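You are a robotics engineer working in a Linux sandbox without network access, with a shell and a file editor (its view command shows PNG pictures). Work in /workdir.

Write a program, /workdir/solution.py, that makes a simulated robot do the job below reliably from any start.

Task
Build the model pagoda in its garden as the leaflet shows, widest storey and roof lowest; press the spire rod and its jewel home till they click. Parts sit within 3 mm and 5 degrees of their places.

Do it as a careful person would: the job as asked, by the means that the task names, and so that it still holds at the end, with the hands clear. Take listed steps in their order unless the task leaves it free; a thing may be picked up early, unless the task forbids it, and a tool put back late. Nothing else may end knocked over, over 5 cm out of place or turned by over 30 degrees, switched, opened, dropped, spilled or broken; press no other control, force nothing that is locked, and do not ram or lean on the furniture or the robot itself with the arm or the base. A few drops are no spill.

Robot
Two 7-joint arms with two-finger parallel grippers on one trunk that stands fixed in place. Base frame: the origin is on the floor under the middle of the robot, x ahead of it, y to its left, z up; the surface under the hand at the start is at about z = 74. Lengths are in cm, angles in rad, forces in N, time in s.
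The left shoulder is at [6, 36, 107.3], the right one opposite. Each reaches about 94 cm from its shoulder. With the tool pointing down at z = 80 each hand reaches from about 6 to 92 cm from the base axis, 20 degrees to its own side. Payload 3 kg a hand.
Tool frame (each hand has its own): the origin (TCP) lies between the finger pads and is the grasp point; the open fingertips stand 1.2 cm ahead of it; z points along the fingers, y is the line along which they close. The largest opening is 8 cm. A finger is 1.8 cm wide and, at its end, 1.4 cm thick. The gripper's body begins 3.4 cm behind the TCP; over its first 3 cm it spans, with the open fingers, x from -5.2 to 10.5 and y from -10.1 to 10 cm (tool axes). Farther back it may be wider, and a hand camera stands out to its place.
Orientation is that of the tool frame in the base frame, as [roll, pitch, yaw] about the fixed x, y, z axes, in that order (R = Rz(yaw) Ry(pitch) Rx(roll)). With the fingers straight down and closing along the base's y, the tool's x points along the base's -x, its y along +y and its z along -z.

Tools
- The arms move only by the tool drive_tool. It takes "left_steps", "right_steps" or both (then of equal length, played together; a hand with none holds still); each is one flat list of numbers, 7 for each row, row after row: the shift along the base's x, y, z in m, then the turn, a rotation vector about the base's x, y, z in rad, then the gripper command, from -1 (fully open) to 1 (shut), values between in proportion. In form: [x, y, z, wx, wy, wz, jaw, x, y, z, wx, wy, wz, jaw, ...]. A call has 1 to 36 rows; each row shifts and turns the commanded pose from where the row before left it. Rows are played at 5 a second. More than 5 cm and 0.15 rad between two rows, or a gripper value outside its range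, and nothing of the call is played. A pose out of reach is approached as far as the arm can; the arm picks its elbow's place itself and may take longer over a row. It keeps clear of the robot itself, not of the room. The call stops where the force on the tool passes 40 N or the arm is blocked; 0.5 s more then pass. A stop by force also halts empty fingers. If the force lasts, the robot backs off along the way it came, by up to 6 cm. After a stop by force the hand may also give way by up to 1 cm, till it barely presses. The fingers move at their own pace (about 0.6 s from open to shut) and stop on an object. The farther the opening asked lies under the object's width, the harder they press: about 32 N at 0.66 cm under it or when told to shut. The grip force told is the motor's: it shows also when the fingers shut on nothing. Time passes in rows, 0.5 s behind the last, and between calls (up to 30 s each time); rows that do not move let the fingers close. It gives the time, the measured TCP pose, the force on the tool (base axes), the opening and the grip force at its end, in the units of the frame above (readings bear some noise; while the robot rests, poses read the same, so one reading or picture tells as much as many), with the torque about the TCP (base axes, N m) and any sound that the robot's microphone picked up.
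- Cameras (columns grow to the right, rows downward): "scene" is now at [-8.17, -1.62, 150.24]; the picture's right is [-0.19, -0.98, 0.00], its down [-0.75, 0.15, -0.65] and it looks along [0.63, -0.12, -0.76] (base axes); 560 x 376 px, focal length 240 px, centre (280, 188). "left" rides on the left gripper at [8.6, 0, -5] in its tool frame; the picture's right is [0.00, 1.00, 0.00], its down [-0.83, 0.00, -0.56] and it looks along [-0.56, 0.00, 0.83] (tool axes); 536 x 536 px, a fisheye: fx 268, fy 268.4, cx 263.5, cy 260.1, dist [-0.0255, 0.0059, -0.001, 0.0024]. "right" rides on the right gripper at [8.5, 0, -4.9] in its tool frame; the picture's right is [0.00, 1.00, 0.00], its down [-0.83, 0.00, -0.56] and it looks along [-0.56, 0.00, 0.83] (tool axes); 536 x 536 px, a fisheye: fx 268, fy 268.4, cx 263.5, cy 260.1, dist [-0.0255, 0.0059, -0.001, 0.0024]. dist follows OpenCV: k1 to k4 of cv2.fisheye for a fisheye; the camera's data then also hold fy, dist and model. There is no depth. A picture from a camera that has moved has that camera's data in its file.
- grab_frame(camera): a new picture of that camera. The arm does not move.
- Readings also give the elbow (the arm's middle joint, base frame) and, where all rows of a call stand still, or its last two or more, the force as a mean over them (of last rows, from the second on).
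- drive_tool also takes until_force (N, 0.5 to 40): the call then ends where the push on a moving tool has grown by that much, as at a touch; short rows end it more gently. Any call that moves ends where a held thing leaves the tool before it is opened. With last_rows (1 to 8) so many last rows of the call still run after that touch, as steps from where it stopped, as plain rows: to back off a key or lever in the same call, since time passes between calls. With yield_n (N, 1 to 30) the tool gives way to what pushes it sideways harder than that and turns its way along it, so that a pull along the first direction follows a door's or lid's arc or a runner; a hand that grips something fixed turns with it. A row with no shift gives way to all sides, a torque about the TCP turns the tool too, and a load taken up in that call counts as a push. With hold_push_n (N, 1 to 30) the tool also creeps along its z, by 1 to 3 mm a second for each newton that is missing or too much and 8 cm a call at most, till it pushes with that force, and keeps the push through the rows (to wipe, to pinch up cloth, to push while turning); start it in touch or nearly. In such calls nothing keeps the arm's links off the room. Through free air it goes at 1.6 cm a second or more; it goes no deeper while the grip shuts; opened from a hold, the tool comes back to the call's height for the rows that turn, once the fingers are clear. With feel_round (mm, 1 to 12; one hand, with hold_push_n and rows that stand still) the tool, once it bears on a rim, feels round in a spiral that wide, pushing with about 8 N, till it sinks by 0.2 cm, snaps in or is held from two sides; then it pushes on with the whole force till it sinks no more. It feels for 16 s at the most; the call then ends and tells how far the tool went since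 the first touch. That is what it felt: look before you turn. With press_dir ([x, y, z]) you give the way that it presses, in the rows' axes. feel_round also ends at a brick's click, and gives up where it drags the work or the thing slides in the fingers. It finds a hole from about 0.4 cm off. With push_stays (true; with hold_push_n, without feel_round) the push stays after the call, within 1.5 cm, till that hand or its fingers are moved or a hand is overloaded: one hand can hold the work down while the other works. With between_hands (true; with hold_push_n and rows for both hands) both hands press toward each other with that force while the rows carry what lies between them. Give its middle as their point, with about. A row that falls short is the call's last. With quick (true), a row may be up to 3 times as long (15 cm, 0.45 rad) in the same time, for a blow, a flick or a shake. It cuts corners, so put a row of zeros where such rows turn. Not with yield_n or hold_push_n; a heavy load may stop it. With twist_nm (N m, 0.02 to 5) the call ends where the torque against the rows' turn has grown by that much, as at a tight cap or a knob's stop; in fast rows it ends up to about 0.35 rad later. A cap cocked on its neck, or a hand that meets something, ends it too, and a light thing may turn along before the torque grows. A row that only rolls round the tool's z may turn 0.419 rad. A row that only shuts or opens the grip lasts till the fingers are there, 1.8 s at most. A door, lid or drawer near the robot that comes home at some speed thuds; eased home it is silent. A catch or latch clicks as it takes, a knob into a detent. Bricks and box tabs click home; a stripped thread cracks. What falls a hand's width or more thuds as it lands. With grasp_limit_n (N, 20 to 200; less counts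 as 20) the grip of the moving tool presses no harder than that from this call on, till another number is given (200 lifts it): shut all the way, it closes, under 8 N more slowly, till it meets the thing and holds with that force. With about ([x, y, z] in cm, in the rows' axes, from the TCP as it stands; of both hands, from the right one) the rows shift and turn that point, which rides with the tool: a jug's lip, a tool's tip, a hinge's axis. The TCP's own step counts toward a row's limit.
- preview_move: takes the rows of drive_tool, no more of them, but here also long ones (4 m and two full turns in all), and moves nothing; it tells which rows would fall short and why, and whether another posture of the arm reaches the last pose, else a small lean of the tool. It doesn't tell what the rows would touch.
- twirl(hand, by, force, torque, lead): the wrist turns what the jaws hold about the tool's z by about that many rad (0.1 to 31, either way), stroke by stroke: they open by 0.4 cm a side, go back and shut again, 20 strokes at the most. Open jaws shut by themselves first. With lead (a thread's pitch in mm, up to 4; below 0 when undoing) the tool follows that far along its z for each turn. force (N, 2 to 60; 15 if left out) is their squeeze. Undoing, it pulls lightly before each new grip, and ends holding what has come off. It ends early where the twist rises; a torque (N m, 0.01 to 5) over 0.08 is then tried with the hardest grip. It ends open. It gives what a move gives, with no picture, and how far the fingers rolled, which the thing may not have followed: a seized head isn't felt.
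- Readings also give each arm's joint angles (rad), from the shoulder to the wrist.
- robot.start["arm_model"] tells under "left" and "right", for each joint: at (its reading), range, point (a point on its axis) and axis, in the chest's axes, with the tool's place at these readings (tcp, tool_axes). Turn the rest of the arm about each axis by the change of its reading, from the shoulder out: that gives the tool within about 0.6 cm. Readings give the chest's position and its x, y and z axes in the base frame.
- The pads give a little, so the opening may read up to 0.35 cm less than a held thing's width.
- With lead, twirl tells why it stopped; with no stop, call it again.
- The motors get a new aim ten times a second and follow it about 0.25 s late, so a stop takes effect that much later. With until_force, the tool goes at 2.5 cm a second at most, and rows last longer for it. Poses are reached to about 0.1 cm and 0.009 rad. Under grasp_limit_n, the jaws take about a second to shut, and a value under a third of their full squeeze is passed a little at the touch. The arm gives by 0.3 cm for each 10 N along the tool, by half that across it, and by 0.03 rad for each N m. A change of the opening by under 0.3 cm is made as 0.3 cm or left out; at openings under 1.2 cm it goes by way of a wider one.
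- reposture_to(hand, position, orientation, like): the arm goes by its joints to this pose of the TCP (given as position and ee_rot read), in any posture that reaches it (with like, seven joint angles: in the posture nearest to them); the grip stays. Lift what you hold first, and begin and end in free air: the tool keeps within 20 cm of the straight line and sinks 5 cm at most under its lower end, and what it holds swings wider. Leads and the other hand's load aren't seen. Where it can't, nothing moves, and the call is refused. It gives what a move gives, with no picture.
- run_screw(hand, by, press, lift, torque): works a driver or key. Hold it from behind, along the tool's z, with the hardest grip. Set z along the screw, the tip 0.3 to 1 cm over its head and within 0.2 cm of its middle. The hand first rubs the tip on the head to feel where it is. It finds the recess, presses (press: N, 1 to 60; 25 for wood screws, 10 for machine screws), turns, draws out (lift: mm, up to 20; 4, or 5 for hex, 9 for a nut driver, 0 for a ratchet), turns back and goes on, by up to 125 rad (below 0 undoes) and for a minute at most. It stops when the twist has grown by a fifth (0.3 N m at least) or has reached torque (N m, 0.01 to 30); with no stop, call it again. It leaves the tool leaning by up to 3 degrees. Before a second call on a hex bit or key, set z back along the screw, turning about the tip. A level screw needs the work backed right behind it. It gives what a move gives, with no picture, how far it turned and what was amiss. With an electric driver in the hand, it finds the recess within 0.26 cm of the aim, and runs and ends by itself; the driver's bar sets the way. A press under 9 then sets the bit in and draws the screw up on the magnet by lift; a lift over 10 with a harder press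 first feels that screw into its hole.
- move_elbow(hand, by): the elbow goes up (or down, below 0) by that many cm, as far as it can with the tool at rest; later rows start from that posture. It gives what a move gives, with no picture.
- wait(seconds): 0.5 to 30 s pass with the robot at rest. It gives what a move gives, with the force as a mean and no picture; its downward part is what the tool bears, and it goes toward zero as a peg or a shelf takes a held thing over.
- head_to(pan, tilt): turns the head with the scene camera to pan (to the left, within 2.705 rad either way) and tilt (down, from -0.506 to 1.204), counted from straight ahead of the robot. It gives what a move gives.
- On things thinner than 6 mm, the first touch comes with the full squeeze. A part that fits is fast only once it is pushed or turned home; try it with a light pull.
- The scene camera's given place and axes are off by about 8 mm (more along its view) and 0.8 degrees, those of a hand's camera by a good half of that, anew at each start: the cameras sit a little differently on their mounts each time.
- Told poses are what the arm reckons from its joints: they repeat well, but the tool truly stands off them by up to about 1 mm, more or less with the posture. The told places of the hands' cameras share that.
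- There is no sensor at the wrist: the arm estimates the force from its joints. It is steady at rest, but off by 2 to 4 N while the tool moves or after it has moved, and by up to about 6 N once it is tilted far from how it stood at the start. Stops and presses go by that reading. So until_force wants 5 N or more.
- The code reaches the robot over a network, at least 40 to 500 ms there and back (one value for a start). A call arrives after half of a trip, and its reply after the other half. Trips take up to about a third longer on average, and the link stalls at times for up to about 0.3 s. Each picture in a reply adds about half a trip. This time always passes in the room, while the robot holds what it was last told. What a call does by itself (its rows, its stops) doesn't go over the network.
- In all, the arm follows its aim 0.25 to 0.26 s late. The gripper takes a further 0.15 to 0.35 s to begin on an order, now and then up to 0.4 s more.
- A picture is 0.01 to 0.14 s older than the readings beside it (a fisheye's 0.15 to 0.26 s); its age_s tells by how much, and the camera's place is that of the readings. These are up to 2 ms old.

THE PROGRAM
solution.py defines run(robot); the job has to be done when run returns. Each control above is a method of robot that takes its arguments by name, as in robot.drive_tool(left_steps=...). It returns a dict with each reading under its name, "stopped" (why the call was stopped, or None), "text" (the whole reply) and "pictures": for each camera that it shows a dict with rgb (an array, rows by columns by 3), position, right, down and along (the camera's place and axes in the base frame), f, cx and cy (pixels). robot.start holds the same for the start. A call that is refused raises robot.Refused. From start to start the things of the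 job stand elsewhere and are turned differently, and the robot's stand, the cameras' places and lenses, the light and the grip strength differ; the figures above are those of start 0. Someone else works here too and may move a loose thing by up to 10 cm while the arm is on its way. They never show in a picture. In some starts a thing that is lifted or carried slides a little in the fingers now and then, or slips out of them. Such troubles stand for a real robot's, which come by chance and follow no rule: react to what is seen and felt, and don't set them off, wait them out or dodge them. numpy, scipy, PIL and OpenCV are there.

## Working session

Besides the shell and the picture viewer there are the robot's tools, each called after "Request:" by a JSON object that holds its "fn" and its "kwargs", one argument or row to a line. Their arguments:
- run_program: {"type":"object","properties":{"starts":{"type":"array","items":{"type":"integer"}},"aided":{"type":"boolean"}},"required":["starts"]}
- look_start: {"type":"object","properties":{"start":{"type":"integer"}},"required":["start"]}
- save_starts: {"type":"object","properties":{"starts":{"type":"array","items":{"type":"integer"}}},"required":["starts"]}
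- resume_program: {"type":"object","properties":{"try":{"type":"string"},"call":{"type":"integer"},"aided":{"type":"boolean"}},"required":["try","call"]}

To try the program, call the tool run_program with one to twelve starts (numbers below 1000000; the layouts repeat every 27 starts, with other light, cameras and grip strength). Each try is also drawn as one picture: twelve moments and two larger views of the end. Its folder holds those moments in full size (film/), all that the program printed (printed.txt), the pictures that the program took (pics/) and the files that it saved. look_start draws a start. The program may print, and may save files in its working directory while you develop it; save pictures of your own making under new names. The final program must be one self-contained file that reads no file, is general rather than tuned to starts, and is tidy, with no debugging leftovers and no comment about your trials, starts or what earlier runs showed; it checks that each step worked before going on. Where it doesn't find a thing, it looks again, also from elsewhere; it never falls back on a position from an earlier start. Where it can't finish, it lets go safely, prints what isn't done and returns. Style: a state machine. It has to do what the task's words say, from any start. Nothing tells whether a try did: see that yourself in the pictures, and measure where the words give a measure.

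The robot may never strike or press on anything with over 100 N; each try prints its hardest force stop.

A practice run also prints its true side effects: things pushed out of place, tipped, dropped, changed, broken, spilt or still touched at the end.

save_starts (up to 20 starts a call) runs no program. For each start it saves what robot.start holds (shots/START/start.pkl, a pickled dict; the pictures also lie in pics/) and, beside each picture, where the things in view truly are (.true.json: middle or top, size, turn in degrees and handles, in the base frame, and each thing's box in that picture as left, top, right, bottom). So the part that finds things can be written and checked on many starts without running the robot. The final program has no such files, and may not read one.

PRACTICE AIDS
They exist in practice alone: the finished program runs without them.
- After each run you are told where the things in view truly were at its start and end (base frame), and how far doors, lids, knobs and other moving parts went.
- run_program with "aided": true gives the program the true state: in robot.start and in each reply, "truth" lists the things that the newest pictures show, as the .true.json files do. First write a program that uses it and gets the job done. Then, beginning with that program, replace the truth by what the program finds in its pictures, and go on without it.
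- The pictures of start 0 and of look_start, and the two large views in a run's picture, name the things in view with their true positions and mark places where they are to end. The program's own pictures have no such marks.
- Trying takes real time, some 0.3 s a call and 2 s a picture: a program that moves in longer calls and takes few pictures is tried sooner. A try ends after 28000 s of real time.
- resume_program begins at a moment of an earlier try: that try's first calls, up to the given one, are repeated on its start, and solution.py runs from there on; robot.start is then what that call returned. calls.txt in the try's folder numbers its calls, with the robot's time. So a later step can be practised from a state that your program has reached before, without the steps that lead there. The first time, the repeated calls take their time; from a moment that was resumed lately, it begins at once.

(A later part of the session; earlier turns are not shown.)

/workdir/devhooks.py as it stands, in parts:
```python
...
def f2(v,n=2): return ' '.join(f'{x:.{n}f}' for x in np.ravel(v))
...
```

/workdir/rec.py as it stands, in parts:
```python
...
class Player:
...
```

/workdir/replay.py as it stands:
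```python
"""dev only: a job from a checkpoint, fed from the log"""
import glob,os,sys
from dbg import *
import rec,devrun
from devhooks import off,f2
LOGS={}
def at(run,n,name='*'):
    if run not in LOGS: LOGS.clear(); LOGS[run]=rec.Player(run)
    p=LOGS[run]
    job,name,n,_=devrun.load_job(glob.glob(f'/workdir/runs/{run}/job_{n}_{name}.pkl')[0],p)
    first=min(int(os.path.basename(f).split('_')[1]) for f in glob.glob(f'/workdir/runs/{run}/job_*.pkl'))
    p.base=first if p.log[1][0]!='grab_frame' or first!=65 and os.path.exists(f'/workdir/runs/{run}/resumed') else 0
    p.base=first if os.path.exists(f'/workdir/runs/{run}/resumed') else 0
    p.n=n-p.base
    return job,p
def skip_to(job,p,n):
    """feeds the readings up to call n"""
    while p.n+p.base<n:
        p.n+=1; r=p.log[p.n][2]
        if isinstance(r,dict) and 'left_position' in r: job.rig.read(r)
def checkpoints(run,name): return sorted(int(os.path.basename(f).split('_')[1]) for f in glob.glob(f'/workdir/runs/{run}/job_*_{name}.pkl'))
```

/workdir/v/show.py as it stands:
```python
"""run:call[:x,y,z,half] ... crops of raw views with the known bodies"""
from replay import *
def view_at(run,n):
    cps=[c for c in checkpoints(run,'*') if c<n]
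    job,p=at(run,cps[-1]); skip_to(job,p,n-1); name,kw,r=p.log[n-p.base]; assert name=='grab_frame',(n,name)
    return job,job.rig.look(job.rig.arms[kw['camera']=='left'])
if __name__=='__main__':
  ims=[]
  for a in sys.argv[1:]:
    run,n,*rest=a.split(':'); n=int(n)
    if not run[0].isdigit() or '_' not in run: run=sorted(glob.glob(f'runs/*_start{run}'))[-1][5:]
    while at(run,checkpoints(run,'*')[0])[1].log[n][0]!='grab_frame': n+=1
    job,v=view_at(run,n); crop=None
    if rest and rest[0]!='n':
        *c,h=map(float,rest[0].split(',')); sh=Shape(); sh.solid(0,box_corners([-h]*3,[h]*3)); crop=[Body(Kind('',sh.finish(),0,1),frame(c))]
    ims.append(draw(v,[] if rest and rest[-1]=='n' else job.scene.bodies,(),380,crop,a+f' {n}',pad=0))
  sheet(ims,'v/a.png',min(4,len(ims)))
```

Request:
{"fn": "run_program", "kwargs": {
  "starts": [38,39,40,41,42,43,44,45,46,47,48,49]
}}

```text
start 38: the program ran to its end; ended at 589 s after 369 calls; force stops 0; side effects: pg tree on the floor; picture: runs/023_start38/film.png
truly, at the start (base frame, cm): widest pagoda storey middle [85.1, 3.4, 75.1], turned -127.0 degrees; widest pagoda roof middle [47.1, -63.7, 75.4], turned 10.0 degrees; wide pagoda storey middle [37.8, -10.3, 75.1], turned -110.0 degrees; wide pagoda roof middle [72.0, -48.2, 75.4], turned -75.0 degrees; middling pagoda storey middle [76.8, 20.3, 75.1], turned 106.0 degrees; middling pagoda roof middle [57.9, -49.7, 75.4], turned 97.0 degrees; narrow pagoda storey middle [62.7, 0.7, 75.1], turned -147.0 degrees; narrow pagoda roof middle [69.1, -64.3, 75.4], turned 73.0 degrees; narrowest pagoda storey middle [42.3, -30.2, 75.1], turned -17.0 degrees; narrowest pagoda roof middle [79.1, -24.1, 76.0], turned -13.0 degrees; model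 lantern middle [68.0, 7.7, 76.3], turned -6.0 degrees; model lantern middle [66.0, 3.9, 75.1], turned -76.0 degrees; model tree middle [45.9, 11.8, 78.1], turned -80.0 degrees; model stair middle [63.8, 12.4, 75.0], turned 167.0 degrees; spire dome middle [72.9, -36.5, 74.6], turned -20.0 degrees; ring stack middle [73.6, 6.7, 77.2], turned -129.0 degrees
truly, at the end (base frame, cm): widest pagoda storey middle [85.1, 3.4, 75.1], turned -127.0 degrees; widest pagoda roof middle [47.1, -63.7, 75.4], turned 10.0 degrees; wide pagoda storey middle [37.8, -10.3, 75.1], turned -110.0 degrees; wide pagoda roof middle [72.0, -48.2, 75.4], turned -75.0 degrees; middling pagoda storey middle [76.8, 20.3, 75.1], turned 106.0 degrees; middling pagoda roof middle [57.9, -49.7, 75.4], turned 97.0 degrees; narrow pagoda storey middle [62.7, 0.7, 75.1], turned -147.0 degrees; narrow pagoda roof middle [69.1, -64.3, 75.4], turned 73.0 degrees; narrowest pagoda storey middle [42.3, -30.2, 75.1], turned -17.0 degrees; narrowest pagoda roof middle [79.1, -24.1, 76.0], turned -13.0 degrees; model lantern middle [68.0, 7.7, 76.3], turned -6.0 degrees; model lantern middle [55.3, 14.8, 76.3], turned 90.0 degrees; model stair middle [63.8, 12.4, 75.0], turned 167.0 degrees; spire dome middle [72.9, -36.5, 74.6], turned -20.0 degrees; ring stack middle [73.6, 6.7, 77.2], turned -129.0 degrees; spire rod middle [73.9, -6.0, 77.8], turned -90.0 degrees
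Not done: tree, stair, lantern, lantern, widest storey, widest roof, wide storey, wide roof, middling storey, middling roof, narrow storey, narrow roof, narrowest storey, narrowest roof, rod, dome, ring stack, jewel
built 0 tries 900000000000000000 cpu 110 real 1271

start 39: the program ran to its end; ended at 1336 s after 744 calls; force stops 0; side effects: none; picture: runs/023_start39/film.png
truly, at the start (base frame, cm): widest pagoda storey middle [41.3, 0.8, 75.1], turned 57.0 degrees; widest pagoda roof middle [47.5, -60.8, 75.4], turned 26.0 degrees; wide pagoda storey middle [54.0, 24.8, 75.1], turned 68.0 degrees; wide pagoda roof middle [72.3, -41.3, 75.4], turned -98.0 degrees; middling pagoda storey middle [41.8, -21.9, 75.1], turned -119.0 degrees; middling pagoda roof middle [47.6, -43.9, 75.4], turned -120.0 degrees; narrow pagoda storey middle [83.3, 23.1, 75.1], turned -84.0 degrees; narrow pagoda roof middle [72.4, -58.4, 75.4], turned 115.0 degrees; narrowest pagoda storey middle [82.8, 12.2, 75.1], turned 51.0 degrees; narrowest pagoda roof middle [77.1, -28.3, 76.0], turned 172.0 degrees; model lantern middle [82.4, -5.9, 76.3], turned -124.0 degrees; model lantern middle [81.9, 0.9, 76.3], turned 84.0 degrees; model tree middle [43.2, 20.8, 78.1], turned -131.0 degrees; model stair middle [75.8, -13.5, 75.0], turned -12.0 degrees; spire dome middle [83.3, -12.0, 74.6], turned -126.0 degrees; ring stack middle [59.7, 2.6, 75.7], turned 23.0 degrees
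truly, at the end (base frame, cm): widest pagoda roof middle [62.3, -19.9, 79.5], turned 90.0 degrees; wide pagoda storey middle [62.2, -19.9, 81.0], turned 90.0 degrees; wide pagoda roof middle [62.2, -19.9, 82.8], turned -90.0 degrees; middling pagoda storey middle [62.2, -19.9, 84.3], turned -90.0 degrees; middling pagoda roof middle [62.2, -19.9, 86.1], turned -90.0 degrees; narrow pagoda storey middle [62.2, -19.9, 87.6], turned 180.0 degrees; narrow pagoda roof middle [62.2, -19.9, 89.4], turned 0.0 degrees; narrowest pagoda storey middle [62.2, -19.9, 90.9], turned 90.0 degrees; narrowest pagoda roof middle [62.2, -19.9, 93.3], turned 180.0 degrees; model lantern middle [54.5, -24.5, 77.1], turned 90.0 degrees; model lantern middle [54.5, -15.5, 77.1], turned -89.0 degrees; model tree middle [64.2, -11.5, 78.8], turned -179.0 degrees; model stair middle [56.9, -19.9, 75.6], turned -90.0 degrees; spire dome middle [62.3, -19.9, 95.9], turned 23.0 degrees; ring stack middle [62.3, -19.9, 98.2], turned 167.0 degrees; spire jewel middle [62.2, -19.9, 101.3], turned -45.0 degrees
built 18 tries 000000000000000000 cpu 242 real 2897

start 40: the program ran to its end; ended at 1422 s after 731 calls; force stops 0; side effects: none; picture: runs/023_start40/film.png
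truly, at the start (base frame, cm): widest pagoda storey middle [34.1, 8.0, 75.1], turned 56.0 degrees; widest pagoda roof middle [44.1, -55.1, 75.4], turned -125.0 degrees; wide pagoda storey middle [50.1, 6.3, 75.1], turned 131.0 degrees; wide pagoda roof middle [66.1, -36.5, 75.4], turned -52.0 degrees; middling pagoda storey middle [88.2, 7.2, 75.1], turned 146.0 degrees; middling pagoda roof middle [40.3, -29.2, 75.4], turned 52.0 degrees; narrow pagoda storey middle [80.3, -12.9, 75.1], turned 6.0 degrees; narrow pagoda roof middle [65.3, -58.1, 75.4], turned -28.0 degrees; narrowest pagoda storey middle [69.0, 29.8, 75.1], turned -133.0 degrees; narrowest pagoda roof middle [75.6, -22.5, 76.0], turned -91.0 degrees; model lantern middle [62.4, 3.5, 76.3], turned -86.0 degrees; model lantern middle [71.8, -5.3, 76.3], turned -156.0 degrees; model tree middle [61.1, 19.7, 78.1], turned -177.0 degrees; model stair middle [62.4, 9.0, 75.0], turned 128.0 degrees; spire dome middle [47.0, -10.6, 74.6], turned -36.0 degrees; ring stack middle [66.9, 10.0, 75.7], turned -155.0 degrees
truly, at the end (base frame, cm): widest pagoda roof middle [62.5, -15.0, 79.5], turned 180.0 degrees; wide pagoda storey middle [62.5, -15.0, 81.0], turned 90.0 degrees; wide pagoda roof middle [62.4, -15.0, 82.8], turned -90.0 degrees; middling pagoda storey middle [62.5, -15.0, 84.3], turned 90.0 degrees; middling pagoda roof middle [62.5, -15.0, 86.1], turned 0.0 degrees; narrow pagoda storey middle [62.5, -15.0, 87.6], turned 90.0 degrees; narrow pagoda roof middle [62.5, -15.1, 89.4], turned 0.0 degrees; narrowest pagoda storey middle [62.4, -15.1, 90.9], turned 180.0 degrees; narrowest pagoda roof middle [62.4, -15.0, 93.3], turned 180.0 degrees; model lantern middle [54.6, -19.5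, 77.1], turned -90.0 degrees; model lantern middle [54.6, -10.5, 77.1], turned 180.0 degrees; model tree middle [64.3, -6.6, 78.8], turned 89.0 degrees; model stair middle [57.0, -15.0, 75.6], turned -90.0 degrees; spire dome middle [62.4, -15.1, 95.9], turned 2.0 degrees; ring stack middle [62.4, -15.1, 98.2], turned -158.0 degrees; spire jewel middle [62.4, -15.0, 101.3], turned -28.0 degrees
built 18 tries 000000000001000000 cpu 238 real 2955

start 41: the program ran to its end; ended at 1506 s after 757 calls; force stops 0; side effects: none; picture: runs/023_start41/film.png
truly, at the start (base frame, cm): widest pagoda storey middle [90.8, 15.4, 75.1], turned -172.0 degrees; widest pagoda roof middle [45.8, -43.4, 75.4], turned 52.0 degrees; wide pagoda storey middle [61.1, 35.0, 75.1], turned -85.0 degrees; wide pagoda roof middle [79.1, -16.8, 75.4], turned 11.0 degrees; middling pagoda storey middle [42.2, 5.3, 75.1], turned 34.0 degrees; middling pagoda roof middle [42.9, -18.8, 75.4], turned -120.0 degrees; narrow pagoda storey middle [59.8, 15.5, 75.1], turned -20.0 degrees; narrow pagoda roof middle [67.4, -30.3, 75.4], turned 1.0 degrees; narrowest pagoda storey middle [48.0, 37.1, 75.1], turned 121.0 degrees; narrowest pagoda roof middle [77.8, -2.5, 76.0], turned -87.0 degrees; model lantern middle [47.6, 26.4, 76.3], turned 143.0 degrees; model lantern middle [42.7, 16.2, 76.3], turned -137.0 degrees; model tree middle [66.0, 26.2, 78.1], turned 132.0 degrees; model stair middle [87.9, 28.5, 75.0], turned -168.0 degrees; spire dome middle [57.3, 22.2, 74.6], turned 80.0 degrees; ring stack middle [57.8, 9.2, 75.7], turned 171.0 degrees
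truly, at the end (base frame, cm): widest pagoda storey middle [62.3, -5.0, 77.7], turned 180.0 degrees; widest pagoda roof middle [62.3, -5.0, 79.5], turned 0.0 degrees; wide pagoda storey middle [62.4, -5.0, 81.0], turned -90.0 degrees; wide pagoda roof middle [62.4, -5.0, 82.8], turned 0.0 degrees; middling pagoda roof middle [62.4, -5.0, 86.1], turned 179.0 degrees; narrow pagoda roof middle [62.4, -5.0, 89.4], turned 0.0 degrees; narrowest pagoda roof middle [62.4, -4.9, 93.3], turned 0.0 degrees; model lantern middle [54.5, -0.4, 77.1], turned 90.0 degrees; model lantern middle [54.5, -9.4, 77.1], turned 180.0 degrees; model tree middle [64.2, 3.4, 78.8], turned 89.0 degrees; model stair middle [56.9, -4.9, 75.6], turned -90.0 degrees; spire dome middle [62.4, -4.9, 95.9], turned -160.0 degrees; ring stack middle [62.4, -5.0, 98.2], turned 47.0 degrees; spire jewel middle [62.4, -4.9, 101.3], turned 45.0 degrees
built 18 tries 100000000000010000 cpu 246 real 2989

start 42: the program ran to its end; ended at 1362 s after 674 calls; force stops 0; side effects: none; picture: runs/023_start42/film.png
truly, at the start (base frame, cm): widest pagoda storey middle [47.9, 12.5, 75.1], turned 44.0 degrees; widest pagoda roof middle [49.6, -64.6, 75.4], turned -24.0 degrees; wide pagoda storey middle [45.3, -6.5, 75.1], turned -58.0 degrees; wide pagoda roof middle [78.4, -47.6, 75.4], turned 70.0 degrees; middling pagoda storey middle [85.8, 9.0, 75.1], turned 88.0 degrees; middling pagoda roof middle [42.6, -38.6, 75.4], turned -92.0 degrees; narrow pagoda storey middle [83.8, -9.7, 75.1], turned 59.0 degrees; narrow pagoda roof middle [77.4, -65.0, 75.4], turned -89.0 degrees; narrowest pagoda storey middle [60.2, -7.2, 75.1], turned -109.0 degrees; narrowest pagoda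 roof middle [78.4, -33.4, 76.0], turned -5.0 degrees; model lantern middle [81.6, 2.6, 76.3], turned -9.0 degrees; model lantern middle [56.0, 1.8, 76.3], turned -46.0 degrees; model tree middle [69.2, -0.5, 78.1], turned -58.0 degrees; model stair middle [65.9, 7.6, 75.0], turned -123.0 degrees; spire dome middle [41.4, -27.6, 74.6], turned -164.0 degrees; ring stack middle [83.4, -21.5, 75.7], turned 158.0 degrees
truly, at the end (base frame, cm): widest pagoda roof middle [62.3, -24.9, 79.5], turned 0.0 degrees; wide pagoda roof middle [62.3, -24.9, 82.8], turned 90.0 degrees; middling pagoda storey middle [62.3, -25.0, 84.3], turned 90.0 degrees; middling pagoda roof middle [62.3, -25.0, 86.1], turned -180.0 degrees; narrow pagoda storey middle [62.3, -24.9, 87.6], turned -90.0 degrees; narrow pagoda roof middle [62.3, -24.9, 89.4], turned -90.0 degrees; narrowest pagoda storey middle [62.3, -25.0, 90.9], turned -180.0 degrees; narrowest pagoda roof middle [62.3, -25.0, 93.3], turned -90.0 degrees; model lantern middle [54.5, -29.4, 77.1], turned 0.0 degrees; model lantern middle [54.5, -20.4, 77.1], turned -90.0 degrees; model tree middle [64.2, -16.5, 78.8], turned -91.0 degrees; model stair middle [56.9, -24.9, 75.6], turned -90.0 degrees; spire dome middle [62.3, -25.0, 95.9], turned 122.0 degrees; ring stack middle [62.3, -25.0, 98.2], turned 158.0 degrees; spire jewel middle [62.3, -25.0, 101.3], turned -28.0 degrees
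built 18 tries 000000000000000000 cpu 238 real 2896

start 43: the program ran to its end; ended at 969 s after 469 calls; force stops 0; side effects: none; picture: runs/023_start43/film.png
truly, at the start (base frame, cm): widest pagoda storey middle [88.4, 8.2, 75.1], turned -104.0 degrees; widest pagoda roof middle [57.3, -55.1, 75.4], turned 88.0 degrees; wide pagoda storey middle [63.8, 1.4, 75.1], turned 16.0 degrees; wide pagoda roof middle [60.7, -40.3, 75.4], turned 5.0 degrees; middling pagoda storey middle [36.4, 14.4, 75.1], turned 9.0 degrees; middling pagoda roof middle [47.4, -37.8, 75.4], turned 1.0 degrees; narrow pagoda storey middle [61.6, 17.5, 75.1], turned 148.0 degrees; narrow pagoda roof middle [78.4, -50.7, 75.4], turned -98.0 degrees; narrowest pagoda storey middle [76.7, 28.8, 75.1], turned -40.0 degrees; narrowest pagoda roof middle [80.0, -25.9, 76.0], turned -11.0 degrees; model lantern middle [65.4, 11.4, 76.3], turned -11.0 degrees; model lantern middle [77.7, -11.5, 76.3], turned -79.0 degrees; model tree middle [56.3, 2.3, 78.1], turned 34.0 degrees; model stair middle [60.1, 9.9, 75.0], turned -51.0 degrees; spire dome middle [44.6, -11.9, 74.6], turned -30.0 degrees; ring stack middle [54.5, 9.6, 75.7], turned 126.0 degrees
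truly, at the end (base frame, cm): widest pagoda storey middle [76.8, -4.9, 76.1], turned -97.0 degrees; widest pagoda roof middle [57.3, -55.1, 75.4], turned 88.0 degrees; wide pagoda storey middle [63.8, 1.4, 75.1], turned 16.0 degrees; wide pagoda roof middle [60.7, -40.3, 75.4], turned 5.0 degrees; middling pagoda storey middle [36.4, 14.4, 75.1], turned 9.0 degrees; middling pagoda roof middle [47.4, -37.8, 75.4], turned 1.0 degrees; narrow pagoda storey middle [61.6, 17.5, 75.1], turned 148.0 degrees; narrow pagoda roof middle [78.4, -50.7, 75.4], turned -98.0 degrees; narrowest pagoda storey middle [76.7, 28.8, 75.1], turned -40.0 degrees; narrowest pagoda roof middle [80.0, -25.9, 76.0], turned -11.0 degrees; model lantern middle [54.6, -19.5, 77.1], turned -91.0 degrees; model lantern middle [54.6, -10.5, 77.1], turned -90.0 degrees; model tree middle [64.3, -6.6, 78.8], turned -2.0 degrees; model stair middle [57.0, -15.0, 75.6], turned -90.0 degrees; spire dome middle [44.6, -11.9, 74.6], turned -30.0 degrees; ring stack middle [54.5, 9.6, 75.7], turned 126.0 degrees
Not done: widest storey, widest roof, wide storey, wide roof, middling storey, middling roof, narrow storey, narrow roof, narrowest storey, narrowest roof, rod, dome, ring stack, jewel
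built 4 tries 300090000000000000 cpu 216 real 1880

start 44: the program ran to its end; ended at 1317 s after 696 calls; force stops 0; side effects: none; picture: runs/023_start44/film.png
truly, at the start (base frame, cm): widest pagoda storey middle [69.9, 34.5, 75.1], turned -54.0 degrees; widest pagoda roof middle [57.5, -50.9, 75.4], turned -11.0 degrees; wide pagoda storey middle [82.5, -3.6, 75.1], turned -113.0 degrees; wide pagoda roof middle [79.8, -31.1, 75.4], turned -30.0 degrees; middling pagoda storey middle [81.3, 36.7, 75.1], turned -97.0 degrees; middling pagoda roof middle [42.9, -22.2, 75.4], turned 109.0 degrees; narrow pagoda storey middle [50.3, 9.6, 75.1], turned -110.0 degrees; narrow pagoda roof middle [74.9, -48.4, 75.4], turned 31.0 degrees; narrowest pagoda storey middle [73.1, -4.9, 75.1], turned -38.0 degrees; narrowest pagoda roof middle [75.2, -16.1, 76.0], turned -86.0 degrees; model lantern middle [57.0, 26.9, 76.3], turned -14.0 degrees; model lantern middle [61.7, 38.3, 76.3], turned -176.0 degrees; model tree middle [86.5, 20.0, 78.1], turned 80.0 degrees; model stair middle [50.1, 34.2, 75.0], turned 38.0 degrees; spire dome middle [63.5, -31.9, 74.6], turned 103.0 degrees; ring stack middle [58.2, 7.9, 75.7], turned 55.0 degrees
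truly, at the end (base frame, cm): widest pagoda roof middle [62.5, -10.0, 79.5], turned 180.0 degrees; wide pagoda storey middle [62.5, -10.0, 81.0], turned 0.0 degrees; wide pagoda roof middle [62.5, -10.0, 82.8], turned 90.0 degrees; middling pagoda storey middle [62.5, -9.9, 84.3], turned -180.0 degrees; middling pagoda roof middle [62.5, -9.9, 86.1], turned 90.0 degrees; narrow pagoda storey middle [62.5, -9.9, 87.6], turned -180.0 degrees; narrow pagoda roof middle [62.5, -10.0, 89.4], turned 0.0 degrees; narrowest pagoda roof middle [62.5, -10.0, 93.3], turned 90.0 degrees; model lantern middle [54.7, -14.5, 77.1], turned -90.0 degrees; model lantern middle [54.7, -5.5, 77.1], turned 180.0 degrees; model tree middle [64.4, -1.6, 78.8], turned 0.0 degrees; model stair middle [57.1, -10.0, 75.6], turned -90.0 degrees; spire dome middle [62.5, -10.0, 95.9], turned -62.0 degrees; ring stack middle [62.5, -10.0, 98.2], turned -115.0 degrees; spire jewel middle [62.5, -10.0, 101.3], turned 107.0 degrees
built 18 tries 000000000000000001 cpu 213 real 2778

start 45: the program ran to its end; ended at 449 s after 302 calls; force stops 0; side effects: pg tree on the floor; picture: runs/023_start45/film.png
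truly, at the start (base frame, cm): widest pagoda storey middle [57.8, 13.7, 75.1], turned -156.0 degrees; widest pagoda roof middle [46.8, -56.3, 75.4], turned -28.0 degrees; wide pagoda storey middle [47.7, 6.4, 75.1], turned 175.0 degrees; wide pagoda roof middle [70.4, -41.7, 75.4], turned -86.0 degrees; middling pagoda storey middle [57.3, 25.8, 75.1], turned -148.0 degrees; middling pagoda roof middle [46.0, -39.3, 75.4], turned -1.0 degrees; narrow pagoda storey middle [38.3, 7.3, 75.1], turned 163.0 degrees; narrow pagoda roof middle [62.2, -56.3, 75.4], turned 84.0 degrees; narrowest pagoda storey middle [86.5, 15.8, 75.1], turned -143.0 degrees; narrowest pagoda roof middle [81.5, -22.6, 76.0], turned -171.0 degrees; model lantern middle [83.7, -3.3, 76.3], turned 33.0 degrees; model lantern middle [81.4, -10.1, 76.3], turned 85.0 degrees; model tree middle [44.4, -4.4, 78.1], turned 177.0 degrees; model stair middle [68.6, 17.9, 75.0], turned -117.0 degrees; spire dome middle [48.3, -12.3, 74.6], turned 88.0 degrees; ring stack middle [45.2, -17.4, 75.7], turned -121.0 degrees
truly, at the end (base frame, cm): widest pagoda storey middle [57.8, 13.7, 75.1], turned -156.0 degrees; widest pagoda roof middle [46.8, -56.3, 75.4], turned -28.0 degrees; wide pagoda storey middle [47.7, 6.4, 75.1], turned 175.0 degrees; wide pagoda roof middle [70.4, -41.7, 75.4], turned -86.0 degrees; middling pagoda storey middle [57.3, 25.8, 75.1], turned -148.0 degrees; middling pagoda roof middle [46.0, -39.3, 75.4], turned -1.0 degrees; narrow pagoda storey middle [38.4, 7.4, 75.1], turned 163.0 degrees; narrow pagoda roof middle [62.2, -56.3, 75.4], turned 84.0 degrees; narrowest pagoda storey middle [86.5, 15.8, 75.1], turned -143.0 degrees; narrowest pagoda roof middle [81.5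, -22.6, 76.0], turned -171.0 degrees; model lantern middle [83.7, -3.3, 76.3], turned 33.0 degrees; model lantern middle [81.4, -10.1, 76.3], turned 85.0 degrees; model stair middle [68.6, 17.9, 75.0], turned -117.0 degrees; spire dome middle [48.3, -12.3, 74.6], turned 88.0 degrees; ring stack middle [45.2, -17.4, 75.7], turned -121.0 degrees; spire rod middle [73.9, -5.9, 77.8], turned -89.0 degrees
Not done: tree, stair, lantern, lantern, widest storey, widest roof, wide storey, wide roof, middling storey, middling roof, narrow storey, narrow roof, narrowest storey, narrowest roof, rod, dome, ring stack, jewel
built 0 tries 900000000000000000 cpu 75 real 966

start 46: the program ran to its end; ended at 1929 s after 867 calls; force stops 0; side effects: none; picture: runs/023_start46/film.png
truly, at the start (base frame, cm): widest pagoda storey middle [64.2, 26.7, 75.1], turned 137.0 degrees; widest pagoda roof middle [41.7, -50.4, 75.4], turned 127.0 degrees; wide pagoda storey middle [43.5, -23.4, 75.1], turned 51.0 degrees; wide pagoda roof middle [69.7, -35.8, 75.4], turned 25.0 degrees; middling pagoda storey middle [62.2, 14.1, 75.1], turned 175.0 degrees; middling pagoda roof middle [46.7, -34.4, 75.4], turned 97.0 degrees; narrow pagoda storey middle [45.9, -9.1, 75.1], turned 85.0 degrees; narrow pagoda roof middle [73.5, -51.8, 75.4], turned -84.0 degrees; narrowest pagoda storey middle [50.9, 4.0, 75.1], turned 42.0 degrees; narrowest pagoda roof middle [76.7, -16.1, 76.0], turned -25.0 degrees; model lantern middle [60.2, 4.4, 76.3], turned -171.0 degrees; model lantern middle [45.1, -2.6, 76.3], turned -162.0 degrees; model tree middle [39.7, -6.1, 78.1], turned -32.0 degrees; model stair middle [81.8, 0.5, 75.0], turned -109.0 degrees; spire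 dome middle [56.2, -34.1, 74.6], turned 33.0 degrees; ring stack middle [77.9, 15.9, 75.7], turned -9.0 degrees
truly, at the end (base frame, cm): widest pagoda roof middle [62.4, -15.0, 79.5], turned 180.0 degrees; wide pagoda storey middle [62.4, -15.0, 81.0], turned 90.0 degrees; wide pagoda roof middle [62.4, -15.0, 82.8], turned 90.0 degrees; middling pagoda storey middle [62.4, -15.0, 84.3], turned -180.0 degrees; middling pagoda roof middle [62.4, -15.0, 86.1], turned -180.0 degrees; narrow pagoda storey middle [62.4, -15.0, 87.6], turned 90.0 degrees; narrow pagoda roof middle [62.4, -15.1, 89.4], turned 0.0 degrees; narrowest pagoda storey middle [62.4, -15.0, 90.9], turned 90.0 degrees; narrowest pagoda roof middle [62.4, -15.0, 93.3], turned 0.0 degrees; model lantern middle [54.6, -19.5, 77.1], turned 180.0 degrees; model lantern middle [54.6, -10.5, 77.1], turned -180.0 degrees; model tree middle [64.3, -6.6, 78.8], turned -89.0 degrees; model stair middle [57.0, -15.0, 75.6], turned -90.0 degrees; spire dome middle [62.4, -15.0, 95.9], turned -87.0 degrees; ring stack middle [62.4, -15.0, 98.2], turned 155.0 degrees; spire jewel middle [62.4, -15.0, 101.3], turned 20.0 degrees
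built 18 tries 000010000000010052 cpu 275 real 3570

start 47: the program ran to its end; ended at 1442 s after 706 calls; force stops 0; side effects: none; picture: runs/023_start47/film.png
truly, at the start (base frame, cm): widest pagoda storey middle [41.1, 1.2, 75.1], turned 61.0 degrees; widest pagoda roof middle [64.3, -53.4, 75.4], turned -171.0 degrees; wide pagoda storey middle [44.7, -16.3, 75.1], turned 20.0 degrees; wide pagoda roof middle [80.1, -31.2, 75.4], turned -75.0 degrees; middling pagoda storey middle [40.4, 22.0, 75.1], turned 66.0 degrees; middling pagoda roof middle [52.1, -34.9, 75.4], turned 80.0 degrees; narrow pagoda storey middle [49.6, 3.6, 75.1], turned -57.0 degrees; narrow pagoda roof middle [80.1, -46.0, 75.4], turned 1.0 degrees; narrowest pagoda storey middle [84.0, 0.0, 75.1], turned 34.0 degrees; narrowest pagoda roof middle [77.5, -16.4, 76.0], turned 26.0 degrees; model lantern middle [66.8, 12.6, 76.3], turned -64.0 degrees; model lantern middle [82.8, 17.1, 76.3], turned 140.0 degrees; model tree middle [67.4, 19.5, 78.1], turned -16.0 degrees; model stair middle [58.8, 19.9, 75.0], turned -87.0 degrees; spire dome middle [42.1, -8.9, 74.6], turned -100.0 degrees; ring stack middle [75.7, -7.7, 75.7], turned 17.0 degrees
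truly, at the end (base frame, cm): widest pagoda roof middle [62.4, -14.9, 79.5], turned -90.0 degrees; wide pagoda storey middle [62.4, -14.9, 81.0], turned 180.0 degrees; wide pagoda roof middle [62.4, -14.9, 82.8], turned 90.0 degrees; middling pagoda storey middle [62.4, -14.9, 84.3], turned -180.0 degrees; middling pagoda roof middle [62.4, -14.9, 86.1], turned -180.0 degrees; narrow pagoda storey middle [62.4, -14.9, 87.6], turned -180.0 degrees; narrow pagoda roof middle [62.4, -14.9, 89.4], turned 0.0 degrees; narrowest pagoda roof middle [62.4, -14.9, 93.3], turned -90.0 degrees; model lantern middle [54.6, -10.4, 77.1], turned -90.0 degrees; model lantern middle [54.6, -19.4, 77.1], turned -180.0 degrees; model tree middle [64.3, -6.6, 78.8], turned -91.0 degrees; model stair middle [56.9, -15.0, 75.6], turned -90.0 degrees; spire dome middle [62.4, -14.9, 95.9], turned -116.0 degrees; ring stack middle [62.4, -14.9, 98.2], turned -54.0 degrees; spire jewel middle [62.4, -14.9, 101.3], turned -39.0 degrees
built 18 tries 000000000000000000 cpu 248 real 2911

start 48: the program ran to its end; ended at 1422 s after 713 calls; force stops 0; side effects: none; picture: runs/023_start48/film.png
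truly, at the start (base frame, cm): widest pagoda storey middle [41.6, -7.7, 75.1], turned -90.0 degrees; widest pagoda roof middle [53.5, -55.0, 75.4], turned 45.0 degrees; wide pagoda storey middle [40.6, -16.3, 75.1], turned 17.0 degrees; wide pagoda roof middle [70.6, -42.6, 75.4], turned 161.0 degrees; middling pagoda storey middle [44.9, 9.6, 75.1], turned -62.0 degrees; middling pagoda roof middle [52.4, -35.8, 75.4], turned 21.0 degrees; narrow pagoda storey middle [67.0, 1.0, 75.1], turned -109.0 degrees; narrow pagoda roof middle [69.4, -60.6, 75.4], turned 175.0 degrees; narrowest pagoda storey middle [52.7, 20.4, 75.1], turned -14.0 degrees; narrowest pagoda roof middle [79.1, -23.3, 76.0], turned -91.0 degrees; model lantern middle [45.8, 2.4, 76.3], turned 156.0 degrees; model lantern middle [84.7, -9.1, 76.3], turned -105.0 degrees; model tree middle [81.5, -1.2, 78.1], turned -142.0 degrees; model stair middle [70.2, 29.3, 75.0], turned -169.0 degrees; spire dome middle [61.0, 5.2, 74.6], turned 18.0 degrees; ring stack middle [64.8, 8.6, 75.7], turned 97.0 degrees
truly, at the end (base frame, cm): widest pagoda roof middle [62.4, -15.0, 79.5], turned 0.0 degrees; wide pagoda roof middle [62.4, -14.9, 82.8], turned 180.0 degrees; middling pagoda storey middle [62.4, -14.9, 84.3], turned 0.0 degrees; middling pagoda roof middle [62.4, -14.9, 86.1], turned 90.0 degrees; narrow pagoda storey middle [62.4, -14.9, 87.6], turned -90.0 degrees; narrow pagoda roof middle [62.4, -14.9, 89.4], turned -180.0 degrees; narrowest pagoda storey middle [62.4, -14.9, 90.9], turned 0.0 degrees; narrowest pagoda roof middle [62.4, -14.9, 93.3], turned 180.0 degrees; model lantern middle [54.6, -10.4, 77.1], turned 89.0 degrees; model lantern middle [54.6, -19.5, 77.1],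 turned 90.0 degrees; model tree middle [64.3, -6.6, 78.8], turned 2.0 degrees; model stair middle [57.0, -14.9, 75.6], turned -90.0 degrees; spire dome middle [62.4, -14.9, 95.9], turned -42.0 degrees; ring stack middle [62.4, -14.9, 98.2], turned 7.0 degrees; spire jewel middle [62.4, -14.9, 101.3], turned -102.0 degrees
built 18 tries 000000000000000001 cpu 237 real 2953

start 49: the program ran to its end; ended at 1664 s after 744 calls; force stops 0; side effects: none; picture: runs/023_start49/film.png
truly, at the start (base frame, cm): widest pagoda storey middle [63.3, -2.3, 75.1], turned 27.0 degrees; widest pagoda roof middle [40.3, -43.1, 75.4], turned 5.0 degrees; wide pagoda storey middle [48.5, 19.0, 75.1], turned 99.0 degrees; wide pagoda roof middle [74.3, -41.0, 75.4], turned -93.0 degrees; middling pagoda storey middle [48.8, -4.1, 75.1], turned 167.0 degrees; middling pagoda roof middle [57.2, -41.4, 75.4], turned 60.0 degrees; narrow pagoda storey middle [64.3, 11.2, 75.1], turned -26.0 degrees; narrow pagoda roof middle [64.7, -61.5, 75.4], turned 124.0 degrees; narrowest pagoda storey middle [82.6, -3.6, 75.1], turned -90.0 degrees; narrowest pagoda roof middle [75.4, -27.9, 76.0], turned 169.0 degrees; model lantern middle [84.7, 19.5, 76.3], turned -26.0 degrees; model lantern middle [83.8, -11.6, 76.3], turned -94.0 degrees; model tree middle [57.7, 12.6, 78.1], turned 110.0 degrees; model stair middle [49.3, 2.3, 75.0], turned 87.0 degrees; spire dome middle [79.5, -12.0, 74.6], turned -159.0 degrees; ring stack middle [72.3, -15.1, 75.7], turned -66.0 degrees
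truly, at the end (base frame, cm): widest pagoda roof middle [62.4, -20.0, 79.5], turned -180.0 degrees; wide pagoda roof middle [62.4, -20.0, 82.8], turned 90.0 degrees; middling pagoda storey middle [62.3, -20.0, 84.3], turned 0.0 degrees; middling pagoda roof middle [62.3, -20.0, 86.1], turned -90.0 degrees; narrow pagoda storey middle [62.3, -20.0, 87.6], turned 0.0 degrees; narrow pagoda roof middle [62.4, -20.0, 89.4], turned -180.0 degrees; narrowest pagoda storey middle [62.3, -20.0, 90.9], turned -90.0 degrees; narrowest pagoda roof middle [62.4, -20.0, 93.3], turned -180.0 degrees; model lantern middle [54.7, -15.5, 77.1], turned 1.0 degrees; model lantern middle [54.6, -24.5, 77.1], turned -90.0 degrees; model tree middle [64.3, -11.6, 78.8], turned 0.0 degrees; model stair middle [57.0, -20.0, 75.6], turned -90.0 degrees; spire dome middle [62.4, -20.0, 95.9], turned -69.0 degrees; ring stack middle [62.4, -20.0, 98.2], turned 23.0 degrees; spire jewel middle [62.4, -20.0, 101.3], turned 74.0 degrees
built 18 tries 000000000000000000 cpu 282 real 3317
```

```bash
cd /workdir && export PYTHONPATH=$PYTHONPATH:. && python3 brief.py 023 | sed 's/\( TF\)\{2,\}/ TFs/g' | cut -c1-330
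```

```text
##### 023_start38  TFs SEARCH@56 missing ['lantern'] TFs
88 t162 VIA lantern l c2.7 t15/15 at 66.0 3.8 75.1
101 t198 VIA lantern r c4.1 t27/60 at 47.5 -0.1 75.1
107 t223 VIA lantern l c4.5 t12/75 at 47.6 0.1 75.1 S0.25
125 t277 tree l c0.0 t0/0 at 45.8 11.6 78.1 az-45 r22 d29 t34 S0.90 S0.90 BACK_OFF@156  S0.88 S0.87 BACK_OFF@165  TAKE_BACK@204  TF !stopped in row 14 (left hand): the held thing left the tool; the commanded pose  RECOVER@208  SEARCH@211 missing ['tree'] TFs SEARCH@263 missing ['tree'] TFs SEARCH@315 missing ['tree'] TFs FINISH@
##### 023_start39  TF
62 t88 VIA dome r c3.4 t15/15 at 83.3 -12.1 74.6 S0.19 SEARCH@78 missing ['stair'] TF
99 t178 tree r c0.0 t0/0 at 43.1 20.7 78.2 az60 r22 d29 t34 S0.80 S0.79 BACK_OFF@126  | miss -0.01 -0.02 0.03 0d ax -0.01 -0.02 q0.75
141 t254 stair r c3.7 t22/22 at 75.7 -13.6 75.0 az90 r12 d26 t44 S0.97 BACK_OFF@168  TF | miss -0.02 0.02 -0.00 1d ax -0.02 0.02 q0.82
254 t448 widest storey r c0.3 t0/0 at 41.3 0.9 75.1 az120 r22 d26 t34 S0.77 S0.74 BACK_OFF@276  | miss 0.01 -0.01 -0.03 0d ax 0.01 0.01 q0.76
##### 023_start40 
65 t96 VIA middling storey l c3.5 t22/22 at 88.2 7.1 75.1 S0.14
80 t164 VIA jewel r c3.2 t15/15 at 82.1 -7.0 74.8
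97 t223 tree l c0.0 t0/0 at 61.1 19.6 78.2 az-135 r22 d29 t34 S0.80 S0.78 BACK_OFF@123  | miss 0.02 -0.03 0.02 0d ax 0.02 -0.03 q0.76
473 t900 narrow roof r c0.0 t0/0 at 65.3 -58.1 75.4 TF !stopped in row 14 (right hand): the held thing left the tool; the commanded pose RECOVER@483 
689 t1329 jewel r c3.4 t0/90 at 50.5 19.9 74.8 az90 r22 d20 t34 S0.28 PRESS@718  S-0.02 SNAP | miss 0.08 -0.14 0.21 0d ax -0.01 0.06 q0.73 FINISH@729 
##### 023_start41 
65 t100 VIA stair l c2.2 t15/15 at 87.9 28.4 75.0
79 t162 tree l c0.0 t0/0 at 66.0 26.1 78.1
82 t194 tree l c0.0 t0/0 at 66.1 26.1 78.2 az-105 r22 d24 t34 S0.72 S0.72 BACK_OFF@110  S0.76 S0.75 BACK_OFF@119  S0.89 S0.89 BACK_OFF@128  S0.89 S0.88 BACK_OFF@137  S0.88 | miss 0.00 -0.01 -0.03 0d ax 0.00 -0.01 q0.75
153 t295 stair r c1.1 t7/8 at 50.6 12.4 75.0 az30 r22 d26 t34 S0.96 BACK_OFF@182  | miss 0.02 0.05 -0.03 1d ax 0.02 0.05 q0.84
583 t1110 narrowest roof r c0.6 t0/0 at 77.8 -2.6 76.0
##### 023_start42  TFs
56 t90 VIA ring stack r c0.1 t0/0 at 83.5 -21.5 75.7 S0.20
##### 023_start43 
65 t110 VIA jewel r c2.8 t0/0 at 75.6 -15.7 74.8 RECOVER@75 
78 t164 VIA jewel r c2.0 t0/0 at 77.1 -17.0 74.8 S0.12
91 t212 tree l c0.0 t0/0 at 56.2 2.4 78.2
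96 t232 tree l c0.0 t0/0 at 56.3 2.2 78.2
231 t494 widest storey l c2.6 t30/30 at 88.1 7.9 75.1 TF !stopped in row 13 (left hand): the held thing left the tool; the commanded pose  RECOVER@241  SEARCH@244 missing ['widest storey'] TFs SEARCH@306 missing ['widest storey'] TFs SEARCH@359 missing ['widest storey'] TFs SEARCH@415 missing ['widest storey'] TFs FINISH@467 
##### 023_start44 
643 t1209 jewel l c3.9 t7/82 at 83.3 9.7 74.8 TF TAKE_BACK@655 
661 t1244 jewel l c5.4 t8/82 at 83.6 9.8 74.8 az-135 r22 d20 t34 S0.20 SNAP PRESS@684  | miss 0.06 -0.01 0.19 1d ax -0.07 0.00 q0.72 FINISH@694 
##### 023_start45  TF
62 t88 tree l c0.0 t0/0 at 44.4 -4.2 78.2 RECOVER@71  SEARCH@74 missing ['tree'] TFs SEARCH@136 missing ['tree'] TFs SEARCH@188 missing ['tree'] TFs SEARCH@248 missing ['tree'] TFs FINISH@300 
##### 023_start46 
65 t115 VIA jewel r c2.7 t7/8 at 77.4 -6.9 74.8 S0.18
166 t352 lantern l c0.0 t0/0 at 45.1 -2.6 76.4 az-60 r22 d29 t34 S0.77 S0.77 BACK_OFF@192  | miss -0.03 -0.01 0.01 1d ax -0.03 -0.01 q0.69
205 t429 lantern l c0.0 t0/0 at 60.2 4.4 76.4 az-105 r22 d24 t34 S0.91 S0.89 BACK_OFF@230  S0.76 | miss -0.01 0.02 0.04 0d ax -0.01 0.02 q0.63
246 t507 widest storey l c1.5 t7/8 at 64.2 26.6 75.1 TF TAKE_BACK@254 
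562 t1200 narrowest roof r c0.3 t8/7 at 76.6 -16.2 76.0 RECOVER@572 
682 t1480 ring stack l c0.9 t0/0 at 77.9 15.9 75.7 TF TAKE_BACK@693 
699 t1518 ring stack l c1.7 t0/0 at 78.0 15.9 75.7 TF TAKE_BACK@709  S-22.42
715 t1554 ring stack l c2.9 t0/0 at 78.0 15.9 75.7 TF TAKE_BACK@724 
730 t1584 ring stack l c3.7 t1/0 at 77.9 15.9 75.7 TF TAKE_BACK@740 
746 t1620 ring stack l c4.5 t1/0 at 78.0 15.9 75.7 TF TAKE_BACK@756 
801 t1761 jewel r c3.3 t0/90 at 50.3 16.7 74.8 TF !stopped in row 14 (right hand): the held thing left the tool; the commanded pose RECOVER@812  SEARCH@815 missing ['jewel']
820 t1809 jewel l c1.7 t0/1 at 49.9 16.4 75.1 RECOVER@826 
##### 023_start47 
65 t101 VIA narrowest storey r c2.8 t22/22 at 84.0 0.0 75.1 S0.20
82 t174 VIA ring stack r c0.0 t0/0 at 75.6 -7.7 75.7
##### 023_start48 
65 t102 VIA jewel r c2.5 t0/0 at 84.4 -31.7 74.8 S0.14
80 t162 tree r c0.7 t15/15 at 81.5 -1.1 78.1 az150 r22 d22 t34 S0.84 S0.80 BACK_OFF@105  | miss -0.02 -0.00 0.03 0d ax 0.02 0.00 q0.80
666 t1316 jewel r c3.9 t7/98 at 39.7 -45.7 74.8
672 t1330 jewel r c4.5 t8/83 at 34.7 -50.0 74.8 az90 r22 d20 t34 S1.04 S0.75 PRESS@698  S-0.19 S-0.22 SNAP | miss 0.02 -0.04 0.22 1d ax 0.05 0.08 q0.78 FINISH@711 
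##### 023_start49  TF
62 t109 VIA dome r c2.5 t7/8 at 79.5 -11.9 74.6 S0.21
79 t182 VIA ring stack r c0.0 t0/0 at 72.3 -15.2 75.7
92 t230 VIA jewel l c2.2 t0/0 at 79.2 5.3 74.8 S0.23
108 t278 tree r c0.0 t0/0 at 57.7 12.7 78.2 az60 r22 d29 t34 S0.77 S0.76 BACK_OFF@148  | miss -0.03 -0.01 -0.01 1d ax -0.03 -0.01 q0.74
702 t1565 jewel l c5.0 t8/82 at 43.4 -15.9 74.9 az-165 r22 d20 t34 S0.30 PRESS@731  SNAP | miss -0.00 -0.00 0.18 0d ax 0.03 0.04 q0.85 FINISH@742 
```

```bash
cd /workdir && sed -n '/^\[125\]/,/^\[211\]/p' runs/023_start38/trace.txt | cut -c1-230; echo; sed -n '/^\[62\]/,/^\[74\]/p' runs/023_start45/trace.txt | cut -c1-230; sed -n '62,74p' runs/023_start45/calls.txt | cut -c1-200; cat js.py; ls runs/023_start38 | head -50
```

```text
[125] t277 cpu78 choose 
[125] t277 cpu87 approach === tree l c0.0 w2.7 t0/0 y57/45 at 45.8 11.6 78.1
[128] t292 cpu87 grasp q0.83 at 45.84 11.74 78.14
[132] t300 cpu87 carry open 2.55
[134] t304 cpu87 watch 
[136] t312 cpu87 align observer az-45 rise22 d29 t34
   [138] joint -0.09 0.18 2.05 / 1.0 0.8 10.3 grip -0.05 0.05 -0.02 / 0.8 0.7 10.2 q0.72 base q0.69 drift -0.01 0.01 -0.03 garden 59.87 -25.07 74.00
[142] t318 cpu88 align 
   [144] joint -0.00 0.02 1.28 / 0.3 -0.4 14.8 grip 0.02 0.11 -0.00 / 1.2 0.3 25.2 q0.69 base q0.69 drift 0.00 0.01 -0.01 garden 59.90 -25.04 74.00
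[148] t323 cpu89 align 
   [150] joint -0.08 -0.01 1.32 / -0.2 0.0 2.5 grip -0.01 0.10 0.01 / 1.0 0.3 27.7 q0.66 base q0.72 drift -0.01 0.01 -0.02 garden 59.88 -25.05 73.99
[150] t323 cpu90 insert 
   [155] creep STOP -0.01 -0.07 0.90 / -0.3 0.2 0.2 F 0.0 0.6 0.4 T 0.07 0.00 -0.14  
   [156] creep STOP 0.02 -0.07 0.90 / -0.3 0.2 0.2 F 0.0 1.1 1.2 T 0.09 0.06 -0.07  
[156] t332 cpu90 back_off 
[157] t333 cpu90 align 
   [159] joint -0.03 -0.09 1.20 / -0.3 0.6 0.4 grip -0.04 0.06 0.01 / 0.8 0.8 27.9 q0.66 base q0.72 drift -0.00 0.01 -0.02 garden 59.89 -25.04 73.99
[159] t333 cpu91 insert 
   [164] creep STOP -0.02 0.03 0.88 / -0.1 -0.0 -0.1 F 0.4 0.8 -0.7 T 0.14 0.06 -0.17  
   [165] creep STOP 0.02 0.03 0.87 / -0.1 -0.0 -0.1 F 0.6 1.0 -0.4 T 0.23 -0.03 -0.14  
[165] t342 cpu91 back_off 
[166] t343 cpu91 align 
   [168] joint -0.02 0.01 1.20 / 0.2 0.8 26.6 grip -0.09 0.03 0.03 / 1.1 1.4 54.6 q0.67 base q0.72 drift -0.01 0.01 -0.03 garden 59.88 -25.04 74.00
[172] t349 cpu92 align 
   [174] joint 0.03 -0.08 1.22 / -0.0 -0.2 -43.4 grip -0.04 0.06 0.03 / 0.6 1.4 11.5 q0.72 base q0.70 drift -0.01 0.01 -0.02 garden 59.90 -25.04 74.02
[178] t356 cpu93 align 
   [180] joint -0.03 0.00 1.33 / -0.3 0.3 15.6 grip -0.08 0.06 0.02 / 0.7 1.5 26.8 q0.70 base q0.70 drift 0.00 0.00 -0.01 garden 59.87 -25.01 74.01
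[184] t361 cpu94 align 
   [186] joint -0.03 0.02 1.24 / -0.1 -0.1 4.5 grip -0.08 0.05 0.05 / 0.9 1.2 31.4 q0.66 base q0.71 drift -0.01 0.01 -0.03 garden 59.86 -25.05 74.02
[190] t366 cpu95 align 
   [192] joint -0.01 -0.04 1.22 / -0.3 0.1 14.2 grip -0.07 0.05 0.03 / 1.0 1.3 45.6 q0.66 base q0.71 drift -0.01 0.02 -0.04 garden 59.89 -25.05 74.01
[196] t372 cpu96 align 
   [198] joint -0.07 -0.07 1.26 / -0.3 0.5 -32.4 grip -0.08 0.00 0.03 / 0.1 1.9 13.1 q0.69 base q0.70 drift -0.01 0.00 -0.01 garden 59.90 -25.04 74.01
[202] t378 cpu97 align 
[204] t378 cpu98 take_back 
   [208] travel failed left calls 2 46 12 81 stopped in row 14 (left hand): the held thing left the tool; the commanded pose is now the measured one
[208] t390 cpu99 recover 
[211] t394 cpu99 choose 

[62] t88 cpu41 choose 
[62] t88 cpu59 approach === tree l c0.0 w2.7 t0/0 y132/45 at 44.4 -4.2 78.2
[66] t128 cpu59 grasp q0.81 at 44.27 -4.37 78.21
[70] t137 cpu59 carry open 0.0
[71] t138 cpu59 recover 
[74] t142 cpu60 choose 
62 88.5 s grab_frame
63 118.5 s preview_move
64 126.3 s drive_tool
65 127.7 s drive_tool
66 127.7 s grab_frame
67 129.4 s drive_tool
68 132.6 s drive_tool
69 134.6 s drive_tool
70 136.6 s drive_tool
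71 137.9 s drive_tool
72 139.7 s drive_tool
73 141.6 s drive_tool
74 141.7 s grab_frame
import sys,cv2,glob,numpy as np
run=sys.argv[1]; ims=[cv2.imread(f'/workdir/runs/{run}/j_{n}.png') for n in sys.argv[2:]]
if len(ims)%2 and len(ims)>1: ims.append(ims[0]*0)
cv2.imwrite('/workdir/v/a.png',np.vstack([np.hstack(ims[i:i+2]) for i in range(0,len(ims),2)]))
calls.txt
film
film.png
j_138.png
j_144.png
j_150.png
j_159.png
j_168.png
j_174.png
j_180.png
j_186.png
j_192.png
j_198.png
job_101_approach.pkl
job_101_choose.pkl
job_107_approach.pkl
job_107_choose.pkl
job_114_grasp.pkl
job_118_carry.pkl
job_121_set_down.pkl
job_125_approach.pkl
job_125_choose.pkl
job_128_grasp.pkl
job_132_carry.pkl
job_134_watch.pkl
job_136_align.pkl
job_142_align.pkl
job_148_align.pkl
job_150_insert.pkl
job_156_back_off.pkl
job_157_align.pkl
job_159_insert.pkl
job_165_back_off.pkl
job_166_align.pkl
job_172_align.pkl
job_178_align.pkl
job_184_align.pkl
job_190_align.pkl
job_196_align.pkl
job_202_align.pkl
job_204_take_back.pkl
job_208_recover.pkl
job_211_choose.pkl
job_211_search.pkl
job_263_choose.pkl
job_263_search.pkl
job_315_choose.pkl
job_315_search.pkl
job_367_choose.pkl
job_367_finish.pkl
```

```bash
cd /workdir && export PYTHONPATH=$PYTHONPATH:. && python3 - <<'EOF'
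import rec
from devhooks import f2
for run,a,b in ('023_start45',66,73),('023_start38',204,210),('023_start43',238,243):
    p=rec.Player(run)
    for n in range(a,b+1):
        name,kw,r=p.log[n]
        if name=='drive_tool':
            rows=len(list(kw.values())[0])//7
            print(n,r['t'],rows,f2(r['left_position'],1),r['left_opening'],r['left_finger_force'],f2(r['left_force'],1),r.get('heard'),str(r['stopped'])[:60])
EOF
python3 v/show.py 45:66:n 45:74:n 38:211:n 43:244:n
```

```text
67 129.4 4 44.2 -4.4 83.7 4.02 0.0 0.6 0.1 0.9 None None
68 132.6 13 44.2 -4.4 79.2 4.02 0.0 0.3 0.5 1.1 None None
69 134.6 4 44.2 -4.4 79.2 2.57 30.1 0.2 0.5 1.4 None None
70 136.6 7 44.2 -4.4 83.7 0.0 22.9 -0.2 -0.6 0.4 None stopped in row 7 (left hand): the held thing left the tool; 
71 137.9 4 44.2 -4.4 83.7 0.0 23.9 -0.4 -0.6 0.4 thud None
72 139.7 4 44.2 -4.4 83.7 4.02 0.0 -0.5 -0.3 0.4 None None
73 141.6 7 44.2 -4.4 88.2 4.02 0.1 0.9 -0.4 0.6 None None
206 386.5 32 64.3 -16.7 81.1 2.55 32.5 0.1 -0.4 -0.9 None None
208 390.1 21 47.2 9.5 84.2 0.0 23.9 0.0 0.3 -0.3 None stopped in row 14 (left hand): the held thing left the tool;
209 391.8 4 47.2 9.6 84.2 4.0 0.0 -0.2 0.1 -0.7 thud, thud None
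210 393.8 7 47.2 9.5 88.7 4.0 0.0 0.6 0.2 -0.5 None None
238 508.8 7 88.3 8.0 80.5 5.7 27.6 -1.2 -1.2 -1.3 None None
240 512.7 23 70.5 -7.8 87.0 0.0 19.9 -1.2 -0.1 1.8 thud stopped in row 13 (left hand): the held thing left the tool;
241 514.3 4 70.5 -7.8 87.0 0.0 20.2 -1.4 -0.7 1.1 None None
242 516.5 4 70.5 -7.8 87.0 7.12 0.0 -1.5 -0.6 1.2 None None
243 518.7 7 70.5 -7.8 91.5 7.12 0.0 0.6 0.7 -0.9 None None
```

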